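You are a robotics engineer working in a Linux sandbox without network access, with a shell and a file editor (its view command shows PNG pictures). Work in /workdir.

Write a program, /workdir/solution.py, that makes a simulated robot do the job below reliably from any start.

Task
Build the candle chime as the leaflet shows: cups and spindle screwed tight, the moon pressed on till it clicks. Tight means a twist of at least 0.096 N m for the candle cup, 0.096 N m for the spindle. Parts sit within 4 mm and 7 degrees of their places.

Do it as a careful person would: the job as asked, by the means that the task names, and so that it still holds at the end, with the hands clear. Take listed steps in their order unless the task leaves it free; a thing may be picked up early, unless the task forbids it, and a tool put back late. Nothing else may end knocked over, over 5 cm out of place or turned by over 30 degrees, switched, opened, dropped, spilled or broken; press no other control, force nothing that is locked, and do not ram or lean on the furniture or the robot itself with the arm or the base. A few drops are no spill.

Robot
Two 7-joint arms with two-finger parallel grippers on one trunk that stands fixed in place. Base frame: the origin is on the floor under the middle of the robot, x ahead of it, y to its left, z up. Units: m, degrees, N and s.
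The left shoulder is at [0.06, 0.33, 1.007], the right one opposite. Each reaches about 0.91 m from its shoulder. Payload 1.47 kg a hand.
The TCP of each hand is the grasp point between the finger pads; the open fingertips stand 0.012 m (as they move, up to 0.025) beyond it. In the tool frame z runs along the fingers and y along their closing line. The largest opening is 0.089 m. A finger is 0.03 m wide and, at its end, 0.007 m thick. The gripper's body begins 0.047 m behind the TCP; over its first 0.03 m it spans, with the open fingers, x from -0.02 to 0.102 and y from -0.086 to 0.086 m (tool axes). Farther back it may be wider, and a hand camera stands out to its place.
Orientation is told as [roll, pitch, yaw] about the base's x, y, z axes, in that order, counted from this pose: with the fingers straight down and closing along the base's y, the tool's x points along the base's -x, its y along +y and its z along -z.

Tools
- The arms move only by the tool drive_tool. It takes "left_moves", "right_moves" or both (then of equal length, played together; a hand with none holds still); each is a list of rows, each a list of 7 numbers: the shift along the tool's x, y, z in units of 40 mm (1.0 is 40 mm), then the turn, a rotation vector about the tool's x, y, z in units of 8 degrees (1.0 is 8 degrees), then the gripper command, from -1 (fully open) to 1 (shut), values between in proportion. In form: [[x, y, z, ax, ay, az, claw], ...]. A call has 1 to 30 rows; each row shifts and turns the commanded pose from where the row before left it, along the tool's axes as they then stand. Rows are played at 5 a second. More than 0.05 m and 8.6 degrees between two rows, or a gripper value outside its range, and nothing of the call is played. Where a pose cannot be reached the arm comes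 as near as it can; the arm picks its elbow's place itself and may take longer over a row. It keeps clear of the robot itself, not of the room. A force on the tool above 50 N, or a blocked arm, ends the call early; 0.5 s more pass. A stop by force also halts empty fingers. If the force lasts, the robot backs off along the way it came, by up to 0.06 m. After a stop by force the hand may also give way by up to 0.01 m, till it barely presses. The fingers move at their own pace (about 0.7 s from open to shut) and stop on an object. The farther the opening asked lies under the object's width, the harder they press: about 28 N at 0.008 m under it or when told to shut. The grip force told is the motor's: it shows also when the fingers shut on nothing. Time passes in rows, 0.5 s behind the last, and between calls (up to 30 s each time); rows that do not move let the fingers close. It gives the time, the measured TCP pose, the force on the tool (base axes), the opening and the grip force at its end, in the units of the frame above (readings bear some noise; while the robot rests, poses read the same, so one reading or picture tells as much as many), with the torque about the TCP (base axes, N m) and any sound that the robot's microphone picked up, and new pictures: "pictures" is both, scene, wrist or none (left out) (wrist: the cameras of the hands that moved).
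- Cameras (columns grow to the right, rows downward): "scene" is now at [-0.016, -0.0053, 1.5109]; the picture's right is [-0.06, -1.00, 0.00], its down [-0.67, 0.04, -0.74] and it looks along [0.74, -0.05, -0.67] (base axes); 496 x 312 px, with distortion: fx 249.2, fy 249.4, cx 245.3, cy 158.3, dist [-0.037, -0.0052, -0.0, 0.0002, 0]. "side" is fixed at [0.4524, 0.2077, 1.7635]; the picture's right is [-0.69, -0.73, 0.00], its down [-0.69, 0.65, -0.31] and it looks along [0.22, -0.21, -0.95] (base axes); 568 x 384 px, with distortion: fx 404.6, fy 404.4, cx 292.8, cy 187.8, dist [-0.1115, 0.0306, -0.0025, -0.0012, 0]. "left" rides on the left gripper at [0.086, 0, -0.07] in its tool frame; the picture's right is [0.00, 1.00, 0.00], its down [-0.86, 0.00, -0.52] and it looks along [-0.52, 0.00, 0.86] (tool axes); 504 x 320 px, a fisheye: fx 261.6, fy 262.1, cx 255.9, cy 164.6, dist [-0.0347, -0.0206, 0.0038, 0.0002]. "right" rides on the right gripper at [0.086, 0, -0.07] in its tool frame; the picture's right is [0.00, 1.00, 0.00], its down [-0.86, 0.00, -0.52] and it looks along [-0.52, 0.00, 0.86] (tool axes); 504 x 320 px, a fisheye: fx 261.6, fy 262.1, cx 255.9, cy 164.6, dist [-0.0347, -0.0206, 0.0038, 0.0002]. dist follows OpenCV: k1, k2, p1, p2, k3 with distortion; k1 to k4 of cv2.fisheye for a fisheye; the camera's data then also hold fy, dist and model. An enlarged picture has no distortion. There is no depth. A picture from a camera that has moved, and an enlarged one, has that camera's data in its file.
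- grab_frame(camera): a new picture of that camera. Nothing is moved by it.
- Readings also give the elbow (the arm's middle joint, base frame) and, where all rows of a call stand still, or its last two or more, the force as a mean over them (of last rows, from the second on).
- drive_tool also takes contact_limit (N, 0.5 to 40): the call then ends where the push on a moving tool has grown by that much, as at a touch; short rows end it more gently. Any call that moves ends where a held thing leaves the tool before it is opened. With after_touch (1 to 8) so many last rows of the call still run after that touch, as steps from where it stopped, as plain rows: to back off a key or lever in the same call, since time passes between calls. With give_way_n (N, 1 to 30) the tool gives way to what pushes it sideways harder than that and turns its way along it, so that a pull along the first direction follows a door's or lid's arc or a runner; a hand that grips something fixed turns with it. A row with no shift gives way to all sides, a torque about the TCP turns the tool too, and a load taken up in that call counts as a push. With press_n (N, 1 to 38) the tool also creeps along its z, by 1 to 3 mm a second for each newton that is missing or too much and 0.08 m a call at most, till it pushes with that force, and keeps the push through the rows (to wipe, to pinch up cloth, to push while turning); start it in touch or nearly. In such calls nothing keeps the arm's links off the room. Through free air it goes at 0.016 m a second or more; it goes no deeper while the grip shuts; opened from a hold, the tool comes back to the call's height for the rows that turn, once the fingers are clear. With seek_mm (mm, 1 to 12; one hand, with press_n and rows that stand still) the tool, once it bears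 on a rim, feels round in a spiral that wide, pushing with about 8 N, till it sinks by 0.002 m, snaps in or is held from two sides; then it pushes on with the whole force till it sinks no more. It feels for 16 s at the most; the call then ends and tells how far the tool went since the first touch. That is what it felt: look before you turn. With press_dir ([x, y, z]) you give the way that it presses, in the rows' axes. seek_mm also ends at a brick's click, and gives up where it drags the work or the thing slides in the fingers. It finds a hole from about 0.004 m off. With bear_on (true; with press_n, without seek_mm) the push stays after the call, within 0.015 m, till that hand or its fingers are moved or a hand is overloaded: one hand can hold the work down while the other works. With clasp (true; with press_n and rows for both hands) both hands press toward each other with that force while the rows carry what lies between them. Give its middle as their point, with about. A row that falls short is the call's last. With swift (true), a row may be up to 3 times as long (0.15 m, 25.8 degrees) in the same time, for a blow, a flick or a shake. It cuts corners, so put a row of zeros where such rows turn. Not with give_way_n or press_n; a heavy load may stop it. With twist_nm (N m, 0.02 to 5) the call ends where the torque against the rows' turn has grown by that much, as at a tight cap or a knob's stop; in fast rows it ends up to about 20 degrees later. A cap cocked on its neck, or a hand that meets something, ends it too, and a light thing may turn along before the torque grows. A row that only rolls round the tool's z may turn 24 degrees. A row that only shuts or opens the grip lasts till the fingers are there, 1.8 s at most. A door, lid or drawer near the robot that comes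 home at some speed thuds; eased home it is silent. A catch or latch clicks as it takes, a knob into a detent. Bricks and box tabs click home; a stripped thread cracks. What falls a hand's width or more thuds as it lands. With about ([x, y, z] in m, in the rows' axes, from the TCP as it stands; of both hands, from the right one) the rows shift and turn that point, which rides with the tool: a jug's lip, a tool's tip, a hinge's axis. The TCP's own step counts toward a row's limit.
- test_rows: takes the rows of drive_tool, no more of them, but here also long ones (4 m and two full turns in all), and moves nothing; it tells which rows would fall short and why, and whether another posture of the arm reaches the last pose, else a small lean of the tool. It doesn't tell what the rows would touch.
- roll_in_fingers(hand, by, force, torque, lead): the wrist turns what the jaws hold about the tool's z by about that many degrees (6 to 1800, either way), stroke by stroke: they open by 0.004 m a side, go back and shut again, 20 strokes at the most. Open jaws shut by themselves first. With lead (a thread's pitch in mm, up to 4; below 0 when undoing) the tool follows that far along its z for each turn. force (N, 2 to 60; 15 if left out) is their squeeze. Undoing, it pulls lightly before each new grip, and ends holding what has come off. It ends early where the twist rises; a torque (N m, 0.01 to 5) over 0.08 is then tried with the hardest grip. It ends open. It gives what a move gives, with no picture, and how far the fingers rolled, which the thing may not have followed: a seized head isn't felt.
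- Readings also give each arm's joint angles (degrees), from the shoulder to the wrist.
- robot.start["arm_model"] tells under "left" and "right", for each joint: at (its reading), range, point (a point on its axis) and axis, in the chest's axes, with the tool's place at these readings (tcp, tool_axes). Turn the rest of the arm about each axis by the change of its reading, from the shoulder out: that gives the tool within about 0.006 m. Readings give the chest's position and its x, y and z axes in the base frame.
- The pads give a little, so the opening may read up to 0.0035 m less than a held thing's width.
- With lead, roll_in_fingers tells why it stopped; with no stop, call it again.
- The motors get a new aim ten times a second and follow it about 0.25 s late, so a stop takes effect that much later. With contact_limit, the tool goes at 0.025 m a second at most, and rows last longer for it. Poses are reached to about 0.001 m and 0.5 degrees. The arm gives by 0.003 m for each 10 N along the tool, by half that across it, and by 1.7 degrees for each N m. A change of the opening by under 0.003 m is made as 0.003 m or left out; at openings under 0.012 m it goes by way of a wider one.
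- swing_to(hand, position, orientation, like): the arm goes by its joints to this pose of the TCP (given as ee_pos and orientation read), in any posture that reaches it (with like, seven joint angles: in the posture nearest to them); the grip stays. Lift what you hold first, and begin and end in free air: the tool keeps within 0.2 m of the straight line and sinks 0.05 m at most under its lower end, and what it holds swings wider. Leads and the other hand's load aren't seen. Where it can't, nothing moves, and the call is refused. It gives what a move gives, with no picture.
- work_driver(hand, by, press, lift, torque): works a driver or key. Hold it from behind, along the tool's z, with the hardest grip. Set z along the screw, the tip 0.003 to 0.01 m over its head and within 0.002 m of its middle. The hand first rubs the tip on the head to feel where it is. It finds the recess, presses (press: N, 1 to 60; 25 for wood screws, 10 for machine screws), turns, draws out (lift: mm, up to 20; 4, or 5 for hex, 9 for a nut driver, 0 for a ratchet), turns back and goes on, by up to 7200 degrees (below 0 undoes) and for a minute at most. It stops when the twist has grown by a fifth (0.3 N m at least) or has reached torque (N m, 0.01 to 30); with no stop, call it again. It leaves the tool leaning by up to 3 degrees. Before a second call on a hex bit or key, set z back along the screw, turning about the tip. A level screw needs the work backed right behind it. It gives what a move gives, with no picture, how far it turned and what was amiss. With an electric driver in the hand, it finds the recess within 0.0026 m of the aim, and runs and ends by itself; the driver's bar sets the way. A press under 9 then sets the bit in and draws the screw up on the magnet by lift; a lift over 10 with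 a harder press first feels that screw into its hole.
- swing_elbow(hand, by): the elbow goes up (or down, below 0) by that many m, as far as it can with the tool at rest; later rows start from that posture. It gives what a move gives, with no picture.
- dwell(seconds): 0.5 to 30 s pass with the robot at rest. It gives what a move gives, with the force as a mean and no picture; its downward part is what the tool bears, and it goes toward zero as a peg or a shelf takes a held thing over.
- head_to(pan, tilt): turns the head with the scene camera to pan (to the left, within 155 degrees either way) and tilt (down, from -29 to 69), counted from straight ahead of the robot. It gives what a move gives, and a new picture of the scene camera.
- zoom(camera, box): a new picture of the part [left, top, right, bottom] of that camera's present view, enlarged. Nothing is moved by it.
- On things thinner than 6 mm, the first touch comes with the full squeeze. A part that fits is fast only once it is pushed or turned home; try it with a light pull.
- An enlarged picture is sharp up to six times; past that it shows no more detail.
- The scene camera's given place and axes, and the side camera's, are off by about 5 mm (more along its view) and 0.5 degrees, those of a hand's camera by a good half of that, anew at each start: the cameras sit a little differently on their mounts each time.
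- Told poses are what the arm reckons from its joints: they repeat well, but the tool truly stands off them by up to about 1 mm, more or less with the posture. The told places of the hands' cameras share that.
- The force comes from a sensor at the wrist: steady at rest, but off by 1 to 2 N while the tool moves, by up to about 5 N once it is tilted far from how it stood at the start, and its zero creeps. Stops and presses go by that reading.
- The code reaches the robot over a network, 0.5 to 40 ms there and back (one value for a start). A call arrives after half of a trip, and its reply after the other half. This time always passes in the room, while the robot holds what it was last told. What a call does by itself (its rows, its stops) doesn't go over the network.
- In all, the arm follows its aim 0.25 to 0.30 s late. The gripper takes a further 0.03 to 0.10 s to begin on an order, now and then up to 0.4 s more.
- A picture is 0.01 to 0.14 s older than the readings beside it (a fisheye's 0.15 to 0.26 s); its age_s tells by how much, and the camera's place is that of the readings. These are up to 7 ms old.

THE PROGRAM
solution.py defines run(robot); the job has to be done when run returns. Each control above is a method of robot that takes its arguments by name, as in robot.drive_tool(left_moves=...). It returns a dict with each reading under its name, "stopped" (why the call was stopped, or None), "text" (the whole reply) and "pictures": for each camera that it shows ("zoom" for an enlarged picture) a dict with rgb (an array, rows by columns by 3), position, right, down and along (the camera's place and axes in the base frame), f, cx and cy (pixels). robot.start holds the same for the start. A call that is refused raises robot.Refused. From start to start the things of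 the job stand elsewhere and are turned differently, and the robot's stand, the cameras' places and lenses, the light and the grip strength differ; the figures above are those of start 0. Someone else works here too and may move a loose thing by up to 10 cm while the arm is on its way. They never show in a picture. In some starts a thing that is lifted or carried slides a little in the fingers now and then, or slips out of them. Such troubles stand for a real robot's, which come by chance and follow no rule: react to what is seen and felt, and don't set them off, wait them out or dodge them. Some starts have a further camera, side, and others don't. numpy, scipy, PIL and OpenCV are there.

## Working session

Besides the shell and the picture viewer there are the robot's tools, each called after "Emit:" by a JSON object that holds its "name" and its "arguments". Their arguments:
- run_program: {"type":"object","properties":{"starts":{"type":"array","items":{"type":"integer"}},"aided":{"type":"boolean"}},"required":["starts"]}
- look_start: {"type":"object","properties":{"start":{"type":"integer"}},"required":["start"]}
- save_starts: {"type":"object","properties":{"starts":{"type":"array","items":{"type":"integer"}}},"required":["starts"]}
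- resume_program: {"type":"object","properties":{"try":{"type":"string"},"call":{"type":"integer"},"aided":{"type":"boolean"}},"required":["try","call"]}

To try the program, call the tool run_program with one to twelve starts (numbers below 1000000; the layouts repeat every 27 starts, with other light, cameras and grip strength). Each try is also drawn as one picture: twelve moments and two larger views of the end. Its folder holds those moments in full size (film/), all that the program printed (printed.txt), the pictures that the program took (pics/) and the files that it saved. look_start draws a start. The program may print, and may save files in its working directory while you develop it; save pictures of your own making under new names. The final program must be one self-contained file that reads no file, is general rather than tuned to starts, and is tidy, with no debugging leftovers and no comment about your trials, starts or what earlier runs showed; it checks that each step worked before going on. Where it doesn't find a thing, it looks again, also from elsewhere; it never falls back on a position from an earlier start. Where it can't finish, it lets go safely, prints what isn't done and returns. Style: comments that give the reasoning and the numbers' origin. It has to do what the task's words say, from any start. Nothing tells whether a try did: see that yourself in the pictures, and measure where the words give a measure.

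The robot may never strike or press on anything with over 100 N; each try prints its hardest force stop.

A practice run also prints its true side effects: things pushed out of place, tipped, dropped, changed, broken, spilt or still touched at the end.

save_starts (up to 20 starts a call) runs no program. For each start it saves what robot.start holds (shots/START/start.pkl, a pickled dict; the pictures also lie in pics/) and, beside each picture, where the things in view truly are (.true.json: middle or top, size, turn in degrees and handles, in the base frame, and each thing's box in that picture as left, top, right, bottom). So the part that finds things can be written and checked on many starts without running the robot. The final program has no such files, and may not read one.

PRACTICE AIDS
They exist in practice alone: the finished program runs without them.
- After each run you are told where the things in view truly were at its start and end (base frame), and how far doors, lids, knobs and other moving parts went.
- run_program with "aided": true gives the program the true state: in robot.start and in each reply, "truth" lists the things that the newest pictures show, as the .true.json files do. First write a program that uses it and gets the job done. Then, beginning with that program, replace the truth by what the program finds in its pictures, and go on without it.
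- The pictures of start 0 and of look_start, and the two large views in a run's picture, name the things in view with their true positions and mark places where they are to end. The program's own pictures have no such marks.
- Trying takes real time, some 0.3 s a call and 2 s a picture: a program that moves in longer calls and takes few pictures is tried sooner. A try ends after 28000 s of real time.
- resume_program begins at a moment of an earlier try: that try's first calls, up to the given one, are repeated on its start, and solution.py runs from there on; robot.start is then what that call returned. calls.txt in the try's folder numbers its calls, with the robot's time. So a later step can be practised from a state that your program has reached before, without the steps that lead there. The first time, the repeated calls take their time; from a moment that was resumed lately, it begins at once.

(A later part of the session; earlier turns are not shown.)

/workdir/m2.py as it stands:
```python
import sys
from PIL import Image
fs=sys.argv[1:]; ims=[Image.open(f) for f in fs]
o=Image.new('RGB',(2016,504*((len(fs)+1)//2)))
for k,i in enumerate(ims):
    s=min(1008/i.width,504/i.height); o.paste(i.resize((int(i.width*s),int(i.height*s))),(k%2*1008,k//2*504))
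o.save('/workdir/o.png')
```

Emit:
{"name": "run_program", "arguments": {"starts": [22,23,24,25,26,43,45,117]}}

```text
start 22: the program ran to its end; ended at 2304 s after 1082 calls; force stops 0; side effects: none; picture: runs/039_start22/film.png
truly, at the start (base frame, m): chime candle middle [0.587, 0.39, 0.798], turned -90.0 degrees; chime candle middle [0.637, 0.39, 0.798], turned -90.0 degrees; chime candle middle [0.687, 0.39, 0.798], turned -90.0 degrees; chime candle middle [0.737, 0.39, 0.798], turned -90.0 degrees; chime column middle [0.667, 0.32, 0.819], turned -90.0 degrees; bell bar middle [0.837, 0.06, 0.776], turned -90.0 degrees; dome bell middle [0.693, 0.218, 0.757], turned -72.0 degrees; dome bell middle [0.526, -0.17, 0.754], turned -8.0 degrees; star carrier middle [0.782, -0.155, 0.769], turned -90.0 degrees; star striker middle [0.582, -0.275, 0.8], turned -105.0 degrees; star striker middle [0.642, -0.275, 0.8], turned -85.0 degrees; star striker middle [0.702, -0.275, 0.8], turned -65.0 degrees; vane wheel middle [0.792, 0.3, 0.771], turned -90.0 degrees; candle cup middle [0.642, 0.471, 0.753], turned -4.0 degrees; candle cup middle [0.564, 0.252, 0.764], turned 56.0 degrees; candle cup middle [0.51, -0.082, 0.755], turned 27.0 degrees
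truly, at the end (base frame, m): chime candle middle [0.735, 0.103, 0.818], turned 88.0 degrees; chime candle middle [0.735, 0.017, 0.818], turned -156.0 degrees; chime candle middle [0.649, 0.104, 0.818], turned -97.0 degrees; chime candle middle [0.648, 0.018, 0.818], turned -88.0 degrees; chime column middle [0.692, 0.06, 0.825], turned -180.0 degrees; bell bar middle [0.692, 0.061, 0.894], turned -90.0 degrees; dome bell middle [0.693, 0.009, 0.893], turned 42.0 degrees; dome bell middle [0.693, 0.113, 0.893], turned 103.0 degrees; star carrier middle [0.682, 0.077, 0.962], turned 29.0 degrees; star striker middle [0.77, 0.058, 0.95], turned -93.0 degrees; star striker middle [0.654, 0.129, 0.95], turned 90.0 degrees; star striker middle [0.652, -0.007, 0.95], turned 93.0 degrees; vane wheel middle [0.692, 0.06, 0.981], turned -135.0 degrees; candle cup middle [0.648, 0.018, 0.773], turned -25.0 degrees; candle cup middle [0.649, 0.104, 0.773], turned 66.0 degrees; candle cup middle [0.734, 0.017, 0.773], turned 83.0 degrees
the chime is built

start 23: the program ran to its end; ended at 2170 s after 1058 calls; force stops 0; side effects: none; picture: runs/039_start23/film.png
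truly, at the start (base frame, m): chime candle middle [0.587, 0.29, 0.798], turned -90.0 degrees; chime candle middle [0.637, 0.29, 0.798], turned -90.0 degrees; chime candle middle [0.687, 0.29, 0.798], turned -90.0 degrees; chime candle middle [0.737, 0.29, 0.798], turned -90.0 degrees; chime column middle [0.667, 0.22, 0.819], turned -90.0 degrees; bell bar middle [0.837, -0.04, 0.776], turned -90.0 degrees; dome bell middle [0.512, 0.008, 0.748], turned -105.0 degrees; dome bell middle [0.517, -0.077, 0.748], turned 15.0 degrees; star carrier middle [0.782, -0.255, 0.769], turned -90.0 degrees; star striker middle [0.582, -0.375, 0.8], turned -105.0 degrees; star striker middle [0.642, -0.375, 0.8], turned -85.0 degrees; star striker middle [0.702, -0.375, 0.8], turned -65.0 degrees; vane wheel middle [0.792, 0.2, 0.771], turned -90.0 degrees; candle cup middle [0.595, 0.401, 0.755], turned -89.0 degrees; candle cup middle [0.683, 0.162, 0.764], turned 10.0 degrees; candle cup middle [0.592, -0.308, 0.764], turned -8.0 degrees
truly, at the end (base frame, m): chime candle middle [0.736, 0.003, 0.818], turned 121.0 degrees; chime candle middle [0.736, -0.082, 0.818], turned -75.0 degrees; chime candle middle [0.65, 0.003, 0.818], turned -62.0 degrees; chime candle middle [0.65, -0.082, 0.818], turned -55.0 degrees; chime column middle [0.693, -0.04, 0.825], turned 0.0 degrees; bell bar middle [0.693, -0.039, 0.894], turned -90.0 degrees; dome bell middle [0.693, 0.013, 0.893], turned -7.0 degrees; dome bell middle [0.693, -0.091, 0.893], turned 111.0 degrees; star carrier middle [0.683, -0.022, 0.962], turned 29.0 degrees; star striker middle [0.771, -0.041, 0.95], turned 89.0 degrees; star striker middle [0.654, 0.03, 0.95], turned -93.0 degrees; star striker middle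 [0.652, -0.106, 0.95], turned 88.0 degrees; vane wheel middle [0.693, -0.04, 0.981], turned -47.0 degrees; candle cup middle [0.65, -0.083, 0.773], turned 163.0 degrees; candle cup middle [0.736, 0.003, 0.773], turned -16.0 degrees; candle cup middle [0.736, -0.083, 0.773], turned 82.0 degrees
the chime is built

start 24: the program ran to its end; ended at 2910 s after 1408 calls; force stops 0; side effects: none; picture: runs/039_start24/film.png
truly, at the start (base frame, m): chime candle middle [0.587, 0.34, 0.798], turned -90.0 degrees; chime candle middle [0.637, 0.34, 0.798], turned -90.0 degrees; chime candle middle [0.687, 0.34, 0.798], turned -90.0 degrees; chime candle middle [0.737, 0.34, 0.798], turned -90.0 degrees; chime column middle [0.667, 0.27, 0.819], turned -90.0 degrees; bell bar middle [0.837, 0.01, 0.776], turned -90.0 degrees; dome bell middle [0.637, 0.174, 0.757], turned -31.0 degrees; dome bell middle [0.582, -0.13, 0.757], turned 67.0 degrees; star carrier middle [0.781, -0.205, 0.769], turned -90.0 degrees; star striker middle [0.582, -0.325, 0.8], turned -105.0 degrees; star striker middle [0.642, -0.325, 0.8], turned -85.0 degrees; star striker middle [0.702, -0.325, 0.8], turned -65.0 degrees; vane wheel middle [0.792, 0.25, 0.771], turned -90.0 degrees; candle cup middle [0.566, 0.247, 0.764], turned -122.0 degrees; candle cup middle [0.518, 0.13, 0.755], turned -115.0 degrees; candle cup middle [0.517, -0.185, 0.755], turned 166.0 degrees
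truly, at the end (base frame, m): chime candle middle [0.734, 0.052, 0.818], turned -156.0 degrees; chime candle middle [0.649, 0.052, 0.818], turned -119.0 degrees; chime candle middle [0.733, -0.035, 0.818], turned -119.0 degrees; chime candle middle [0.647, -0.033, 0.818], turned -66.0 degrees; chime column middle [0.69, 0.009, 0.825], turned 180.0 degrees; bell bar middle [0.691, 0.009, 0.894], turned -92.0 degrees; dome bell middle [0.693, 0.061, 0.893], turned 164.0 degrees; dome bell middle [0.69, -0.043, 0.893], turned -148.0 degrees; star carrier middle [0.709, 0.009, 0.962], turned -91.0 degrees; star striker middle [0.767, 0.007, 0.95], turned -91.0 degrees; star striker middle [0.653, 0.077, 0.95], turned 90.0 degrees; star striker middle [0.65, -0.057, 0.95], turned 89.0 degrees; vane wheel middle [0.691, 0.009, 0.981], turned -46.0 degrees; candle cup middle [0.648, 0.052, 0.773], turned -107.0 degrees; candle cup middle [0.734, 0.051, 0.773], turned 158.0 degrees; candle cup middle [0.733, -0.035, 0.773], turned -127.0 degrees
trouble: the candle has slipped too far in the fingers
trouble: the candle has slipped too far in the fingers
trouble: no hand can get at the candle
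trouble: no hand can get at the candle
the chime is built

start 25: the program ran to its end; ended at 2269 s after 1107 calls; force stops 0; side effects: none; picture: runs/039_start25/film.png
truly, at the start (base frame, m): chime candle middle [0.587, 0.29, 0.798], turned -90.0 degrees; chime candle middle [0.637, 0.29, 0.798], turned -90.0 degrees; chime candle middle [0.687, 0.29, 0.798], turned -90.0 degrees; chime candle middle [0.737, 0.29, 0.798], turned -90.0 degrees; chime column middle [0.667, 0.22, 0.819], turned -90.0 degrees; bell bar middle [0.837, -0.04, 0.776], turned -90.0 degrees; dome bell middle [0.51, 0.187, 0.748], turned -49.0 degrees; dome bell middle [0.579, -0.161, 0.757], turned -160.0 degrees; star carrier middle [0.782, -0.255, 0.769], turned -90.0 degrees; star striker middle [0.582, -0.375, 0.8], turned -105.0 degrees; star striker middle [0.642, -0.375, 0.8], turned -85.0 degrees; star striker middle [0.702, -0.375, 0.8], turned -65.0 degrees; vane wheel middle [0.792, 0.2, 0.771], turned -90.0 degrees; candle cup middle [0.847, 0.39, 0.755], turned -92.0 degrees; candle cup middle [0.513, 0.065, 0.755], turned 116.0 degrees; candle cup middle [0.51, -0.141, 0.755], turned -96.0 degrees
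truly, at the end (base frame, m): chime candle middle [0.735, 0.002, 0.818], turned 107.0 degrees; chime candle middle [0.735, -0.083, 0.818], turned -75.0 degrees; chime candle middle [0.649, 0.002, 0.818], turned -84.0 degrees; chime candle middle [0.649, -0.084, 0.818], turned -143.0 degrees; chime column middle [0.692, -0.041, 0.825], turned 0.0 degrees; bell bar middle [0.692, -0.041, 0.894], turned -91.0 degrees; dome bell middle [0.694, 0.011, 0.893], turned -171.0 degrees; dome bell middle [0.691, -0.092, 0.893], turned -177.0 degrees; star carrier middle [0.712, -0.041, 0.962], turned -91.0 degrees; star striker middle [0.771, -0.042, 0.95], turned -91.0 degrees; star striker middle [0.655, 0.028, 0.95], turned 89.0 degrees; star striker middle [0.652, -0.106, 0.95], turned 88.0 degrees; vane wheel middle [0.692, -0.041, 0.981], turned -135.0 degrees; candle cup middle [0.649, -0.083, 0.773], turned -114.0 degrees; candle cup middle [0.735, 0.002, 0.773], turned 22.0 degrees; candle cup middle [0.649, 0.003, 0.773], turned 6.0 degrees
trouble: the fingers shut to 12 mm instead of 21
trouble: the moon has left the fingers
the chime is built

start 26: the program ran to its end; ended at 3161 s after 1488 calls; force stops 0; side effects: none; picture: runs/039_start26/film.png
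truly, at the start (base frame, m): chime candle middle [0.587, 0.29, 0.798], turned -90.0 degrees; chime candle middle [0.637, 0.29, 0.798], turned -90.0 degrees; chime candle middle [0.687, 0.29, 0.798], turned -90.0 degrees; chime candle middle [0.737, 0.29, 0.798], turned -90.0 degrees; chime column middle [0.667, 0.22, 0.819], turned -90.0 degrees; bell bar middle [0.837, -0.04, 0.776], turned -90.0 degrees; dome bell middle [0.782, 0.111, 0.757], turned -180.0 degrees; dome bell middle [0.524, -0.252, 0.754], turned -44.0 degrees; star carrier middle [0.782, -0.255, 0.769], turned -90.0 degrees; star striker middle [0.582, -0.375, 0.8], turned -105.0 degrees; star striker middle [0.642, -0.375, 0.8], turned -85.0 degrees; star striker middle [0.702, -0.375, 0.8], turned -65.0 degrees; vane wheel middle [0.792, 0.2, 0.771], turned -90.0 degrees; candle cup middle [0.496, 0.219, 0.752], turned -141.0 degrees; candle cup middle [0.706, 0.113, 0.764], turned 153.0 degrees; candle cup middle [0.608, -0.299, 0.764], turned -100.0 degrees
truly, at the end (base frame, m): chime candle middle [0.734, -0.004, 0.818], turned 122.0 degrees; chime candle middle [0.736, -0.09, 0.818], turned -80.0 degrees; chime candle middle [0.648, -0.007, 0.818], turned -76.0 degrees; chime candle middle [0.65, -0.093, 0.818], turned -144.0 degrees; chime column middle [0.692, -0.048, 0.825], turned 2.0 degrees; bell bar middle [0.693, -0.048, 0.894], turned -90.0 degrees; dome bell middle [0.693, 0.003, 0.893], turned 171.0 degrees; dome bell middle [0.693, -0.1, 0.893], turned -145.0 degrees; star carrier middle [0.711, -0.049, 0.962], turned -91.0 degrees; star striker middle [0.77, -0.051, 0.95], turned -91.0 degrees; star striker middle [0.655, 0.02, 0.95], turned 85.0 degrees; star striker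 middle [0.651, -0.115, 0.95], turned 89.0 degrees; vane wheel middle [0.692, -0.048, 0.981], turned -180.0 degrees; candle cup middle [0.648, -0.006, 0.773], turned 23.0 degrees; candle cup middle [0.734, -0.004, 0.773], turned 98.0 degrees; candle cup middle [0.65, -0.092, 0.773], turned -97.0 degrees
trouble: the candle has slipped too far in the fingers
trouble: no hand can turn the star carrier
trouble: no hand can turn the star carrier
trouble: no hand can turn the star carrier
trouble: no hand can turn the star carrier
trouble: no hand can turn the star carrier
trouble: no hand can turn the star carrier
trouble: no hand can turn the star carrier
trouble: no hand can turn the star carrier
not done: arrange the star carrier

start 43: the program ran to its end; ended at 2081 s after 1028 calls; force stops 0; side effects: none; picture: runs/039_start43/film.png
truly, at the start (base frame, m): chime candle middle [0.587, 0.29, 0.798], turned -90.0 degrees; chime candle middle [0.637, 0.29, 0.798], turned -90.0 degrees; chime candle middle [0.687, 0.29, 0.798], turned -90.0 degrees; chime candle middle [0.737, 0.29, 0.798], turned -90.0 degrees; chime column middle [0.667, 0.22, 0.819], turned -90.0 degrees; bell bar middle [0.837, -0.04, 0.776], turned -90.0 degrees; dome bell middle [0.791, 0.099, 0.757], turned 95.0 degrees; dome bell middle [0.524, -0.041, 0.754], turned -89.0 degrees; star carrier middle [0.782, -0.255, 0.769], turned -90.0 degrees; star striker middle [0.582, -0.375, 0.8], turned -105.0 degrees; star striker middle [0.642, -0.375, 0.8], turned -85.0 degrees; star striker middle [0.702, -0.375, 0.8], turned -65.0 degrees; vane wheel middle [0.792, 0.2, 0.771], turned -90.0 degrees; candle cup middle [0.568, 0.403, 0.755], turned 139.0 degrees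; candle cup middle [0.577, 0.118, 0.764], turned -123.0 degrees; candle cup middle [0.682, -0.173, 0.764], turned -141.0 degrees
truly, at the end (base frame, m): chime candle middle [0.734, 0.002, 0.818], turned 93.0 degrees; chime candle middle [0.733, -0.083, 0.818], turned -74.0 degrees; chime candle middle [0.648, 0.003, 0.818], turned -92.0 degrees; chime candle middle [0.647, -0.083, 0.818], turned -54.0 degrees; chime column middle [0.691, -0.041, 0.825], turned 0.0 degrees; bell bar middle [0.691, -0.041, 0.894], turned -90.0 degrees; dome bell middle [0.691, 0.011, 0.893], turned 64.0 degrees; dome bell middle [0.692, -0.093, 0.893], turned 131.0 degrees; star carrier middle [0.71, -0.041, 0.962], turned -91.0 degrees; star striker middle [0.768, -0.041, 0.95], turned -91.0 degrees; star striker middle [0.653, 0.028, 0.95], turned 90.0 degrees; star striker middle [0.651, -0.108, 0.95], turned 90.0 degrees; vane wheel middle [0.691, -0.04, 0.981], turned -90.0 degrees; candle cup middle [0.647, -0.083, 0.773], turned 20.0 degrees; candle cup middle [0.648, 0.003, 0.773], turned -70.0 degrees; candle cup middle [0.734, 0.002, 0.773], turned 177.0 degrees
the chime is built

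start 45: the program ran to its end; ended at 2709 s after 1350 calls; force stops 0; side effects: none; picture: runs/039_start45/film.png
truly, at the start (base frame, m): chime candle middle [0.587, 0.29, 0.798], turned -90.0 degrees; chime candle middle [0.637, 0.29, 0.798], turned -90.0 degrees; chime candle middle [0.687, 0.29, 0.798], turned -90.0 degrees; chime candle middle [0.737, 0.29, 0.798], turned -90.0 degrees; chime column middle [0.667, 0.22, 0.819], turned -90.0 degrees; bell bar middle [0.837, -0.04, 0.776], turned -90.0 degrees; dome bell middle [0.619, 0.117, 0.757], turned -163.0 degrees; dome bell middle [0.605, -0.206, 0.757], turned -177.0 degrees; star carrier middle [0.782, -0.255, 0.769], turned -90.0 degrees; star striker middle [0.582, -0.375, 0.8], turned -105.0 degrees; star striker middle [0.642, -0.375, 0.8], turned -85.0 degrees; star striker middle [0.702, -0.375, 0.8], turned -65.0 degrees; vane wheel middle [0.792, 0.2, 0.771], turned -90.0 degrees; candle cup middle [0.499, 0.18, 0.753], turned -87.0 degrees; candle cup middle [0.734, 0.096, 0.764], turned 143.0 degrees; candle cup middle [0.742, -0.378, 0.764], turned 89.0 degrees
truly, at the end (base frame, m): chime candle middle [0.736, 0.002, 0.818], turned 117.0 degrees; chime candle middle [0.735, -0.083, 0.818], turned -71.0 degrees; chime candle middle [0.649, 0.003, 0.818], turned -91.0 degrees; chime candle middle [0.649, -0.082, 0.818], turned -49.0 degrees; chime column middle [0.692, -0.039, 0.825], turned 0.0 degrees; bell bar middle [0.692, -0.039, 0.894], turned -92.0 degrees; dome bell middle [0.694, 0.013, 0.893], turned -140.0 degrees; dome bell middle [0.69, -0.091, 0.893], turned -6.0 degrees; star carrier middle [0.682, -0.023, 0.962], turned 30.0 degrees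; star striker middle [0.769, -0.04, 0.95], turned 89.0 degrees; star striker middle [0.653, 0.028, 0.95], turned -91.0 degrees; star striker middle [0.652, -0.107, 0.95], turned 89.0 degrees; vane wheel middle [0.693, -0.04, 0.981], turned -46.0 degrees; candle cup middle [0.649, 0.004, 0.773], turned 40.0 degrees; candle cup middle [0.735, 0.003, 0.773], turned -135.0 degrees; candle cup middle [0.649, -0.082, 0.773], turned 98.0 degrees
trouble: no hand can get at the moon
trouble: no hand can get at the moon
trouble: no hand can get at the moon
trouble: no hand can get at the moon
trouble: no hand can get at the moon
trouble: no hand can get at the moon
trouble: no hand can get at the moon
trouble: no hand can get at the moon
not done: fit the moon, align the moon, press the moon, arrange the star carrier, align the star carrier, align the vane wheel, straighten the moon

start 117: the program ran to its end; ended at 2237 s after 1128 calls; force stops 0; side effects: none; picture: runs/039_start117/film.png
truly, at the start (base frame, m): chime candle middle [0.587, 0.19, 0.798], turned -90.0 degrees; chime candle middle [0.637, 0.19, 0.798], turned -90.0 degrees; chime candle middle [0.687, 0.19, 0.798], turned -90.0 degrees; chime candle middle [0.737, 0.19, 0.798], turned -90.0 degrees; chime column middle [0.667, 0.12, 0.819], turned -90.0 degrees; bell bar middle [0.837, -0.14, 0.776], turned -90.0 degrees; dome bell middle [0.569, -0.003, 0.757], turned 122.0 degrees; dome bell middle [0.524, -0.267, 0.754], turned -43.0 degrees; star carrier middle [0.782, -0.355, 0.769], turned -90.0 degrees; star striker middle [0.582, -0.475, 0.8], turned -105.0 degrees; star striker middle [0.642, -0.475, 0.8], turned -85.0 degrees; star striker middle [0.702, -0.475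, 0.8], turned -65.0 degrees; vane wheel middle [0.792, 0.1, 0.771], turned -90.0 degrees; candle cup middle [0.659, 0.293, 0.755], turned 24.0 degrees; candle cup middle [0.705, 0.052, 0.764], turned -134.0 degrees; candle cup middle [0.66, -0.345, 0.764], turned -96.0 degrees
truly, at the end (base frame, m): chime candle middle [0.734, -0.097, 0.818], turned -128.0 degrees; chime candle middle [0.734, -0.182, 0.818], turned 0.0 degrees; chime candle middle [0.649, -0.097, 0.818], turned -140.0 degrees; chime candle middle [0.648, -0.182, 0.818], turned -153.0 degrees; chime column middle [0.691, -0.14, 0.825], turned -90.0 degrees; bell bar middle [0.691, -0.14, 0.894], turned -91.0 degrees; dome bell middle [0.692, -0.089, 0.893], turned 34.0 degrees; dome bell middle [0.69, -0.192, 0.893], turned -133.0 degrees; star carrier middle [0.681, -0.123, 0.962], turned 31.0 degrees; star striker middle [0.769, -0.138, 0.95], turned -89.0 degrees; star striker middle [0.652, -0.072, 0.95], turned 90.0 degrees; star striker middle [0.654, -0.207, 0.95], turned 91.0 degrees; vane wheel middle [0.691, -0.14, 0.981], turned -136.0 degrees; candle cup middle [0.648, -0.183, 0.773], turned -44.0 degrees; candle cup middle [0.734, -0.097, 0.773], turned 177.0 degrees; candle cup middle [0.734, -0.183, 0.773], turned -134.0 degrees
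trouble: the cup does not go into its seat
trouble: the fingers shut to 12 mm instead of 21
the chime is built
```

```bash
cd /workdir; ls runs/039_start26/film runs/039_start45/film; tail -3 runs/039_start26/calls.txt; ls runs/039_start45/pics | grep png | tail -40 | tr '\n' ' '; python - <<'E'
from PIL import Image
for s in (26,45):
    print(Image.open(f'runs/039_start{s}/film.png').size)
E
```

```text
runs/039_start26/film:
00_0s.png
01_47s.png
02_140s.png
03_281s.png
04_466s.png
05_720s.png
06_1005s.png
07_1246s.png
08_1553s.png
09_2160s.png
10_2661s.png
11_3161s.png

runs/039_start45/film:
00_0s.png
01_54s.png
02_148s.png
03_240s.png
04_380s.png
05_598s.png
06_970s.png
07_1202s.png
08_1481s.png
09_1827s.png
10_2252s.png
11_2709s.png
1486 3156.9 s zoom
1487 3159.6 s drive_tool
1488 3161.3 s drive_tool
573_zoom.png 574_zoom.png 575_zoom.png 580_zoom.png 581_zoom.png 582_zoom.png 587_zoom.png 588_zoom.png 889_zoom.png 890_zoom.png 909_zoom.png 910_zoom.png 911_zoom.png 914_zoom.png 929_zoom.png 930_zoom.png 931_zoom.png 933_zoom.png 934_zoom.png 935_zoom.png 943_zoom.png 944_zoom.png 945_zoom.png 950_zoom.png 961_zoom.png 962_zoom.png 963_zoom.png 965_zoom.png 966_zoom.png 967_zoom.png 973_zoom.png 974_zoom.png 975_zoom.png 978_zoom.png 988_zoom.png 989_zoom.png 990_zoom.png 992_zoom.png 993_zoom.png 994_zoom.png (1280, 1000)
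(1280, 1000)
```

View /workdir/runs/039_start26/film.png

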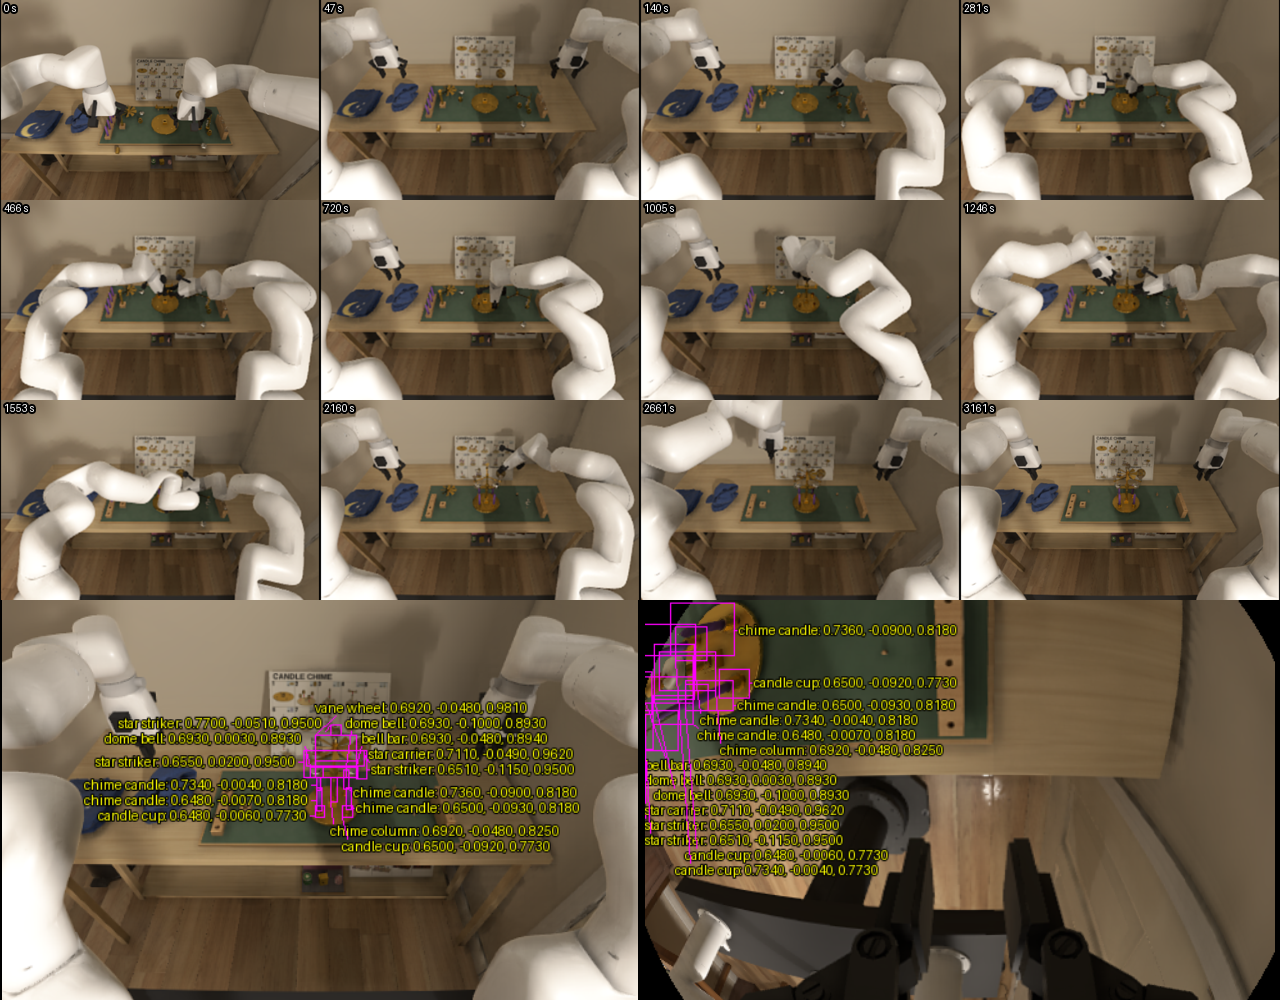

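View /workdir/runs/039_start45/film.png

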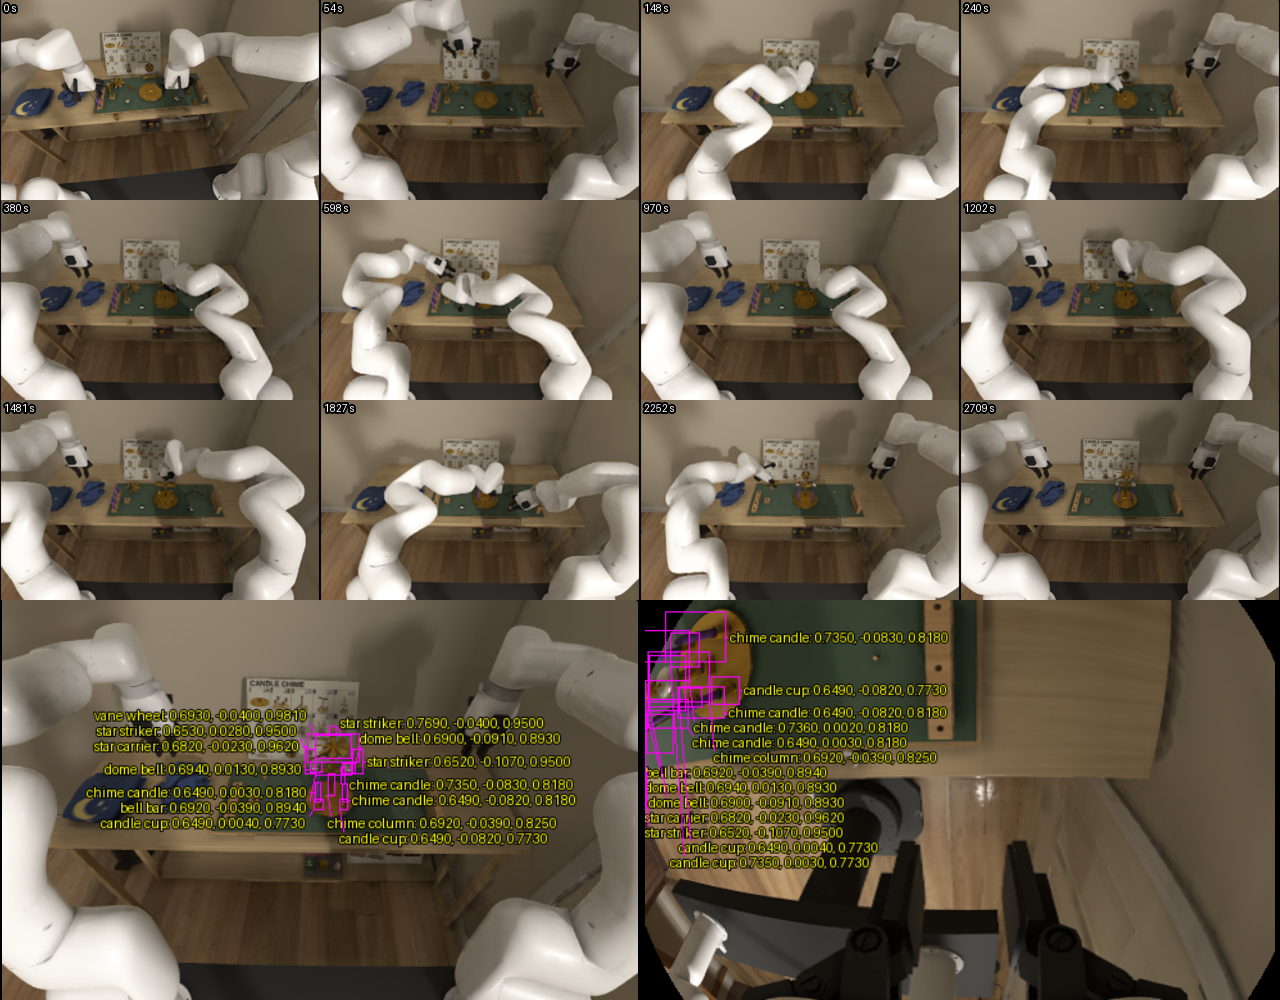

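```bash
cd /workdir; for d in runs/039_*; do echo "$(basename $d) $(stat -c %y $d/solution.py | cut -c12-16)-$(stat -c %z $d/film.png | cut -c12-16) $(wc -l < $d/calls.txt)"; done; ls runs/039_start45/pics | grep png | sort -n | tail -24 | tr '\n' ' '; python m2.py $(ls runs/039_start45/pics/*.png | awk -F/ '{print $NF, $0}' | sort -n | tail -8 | cut -d' ' -f2); ls shots | tr '\n' ' '; cat runs/039_start45/printed.txt | head -3
```

```text
039_start117 00:29-01:28 1128
039_start22 00:30-01:34 1082
039_start23 00:29-01:23 1058
039_start24 00:29-01:50 1408
039_start25 00:29-01:29 1107
039_start26 00:29-01:55 1488
039_start43 00:30-01:23 1028
039_start45 00:29-01:46 1350
1367_zoom.png 1368_zoom.png 1369_zoom.png 1371_zoom.png 1373_zoom.png 1376_zoom.png 1378_zoom.png 1381_zoom.png 1384_zoom.png 1385_zoom.png 1386_zoom.png 1388_zoom.png 1390_zoom.png 1393_zoom.png 1395_zoom.png 1398_zoom.png 1402_zoom.png 1403_zoom.png 1404_zoom.png 1406_zoom.png 1408_zoom.png 1411_zoom.png 1413_zoom.png 1416_zoom.png 0 1 10 11 12 13 2 3 4 5 6 7 8 9 trouble: no hand can get at the moon
trouble: no hand can get at the moon
trouble: no hand can get at the moon
```

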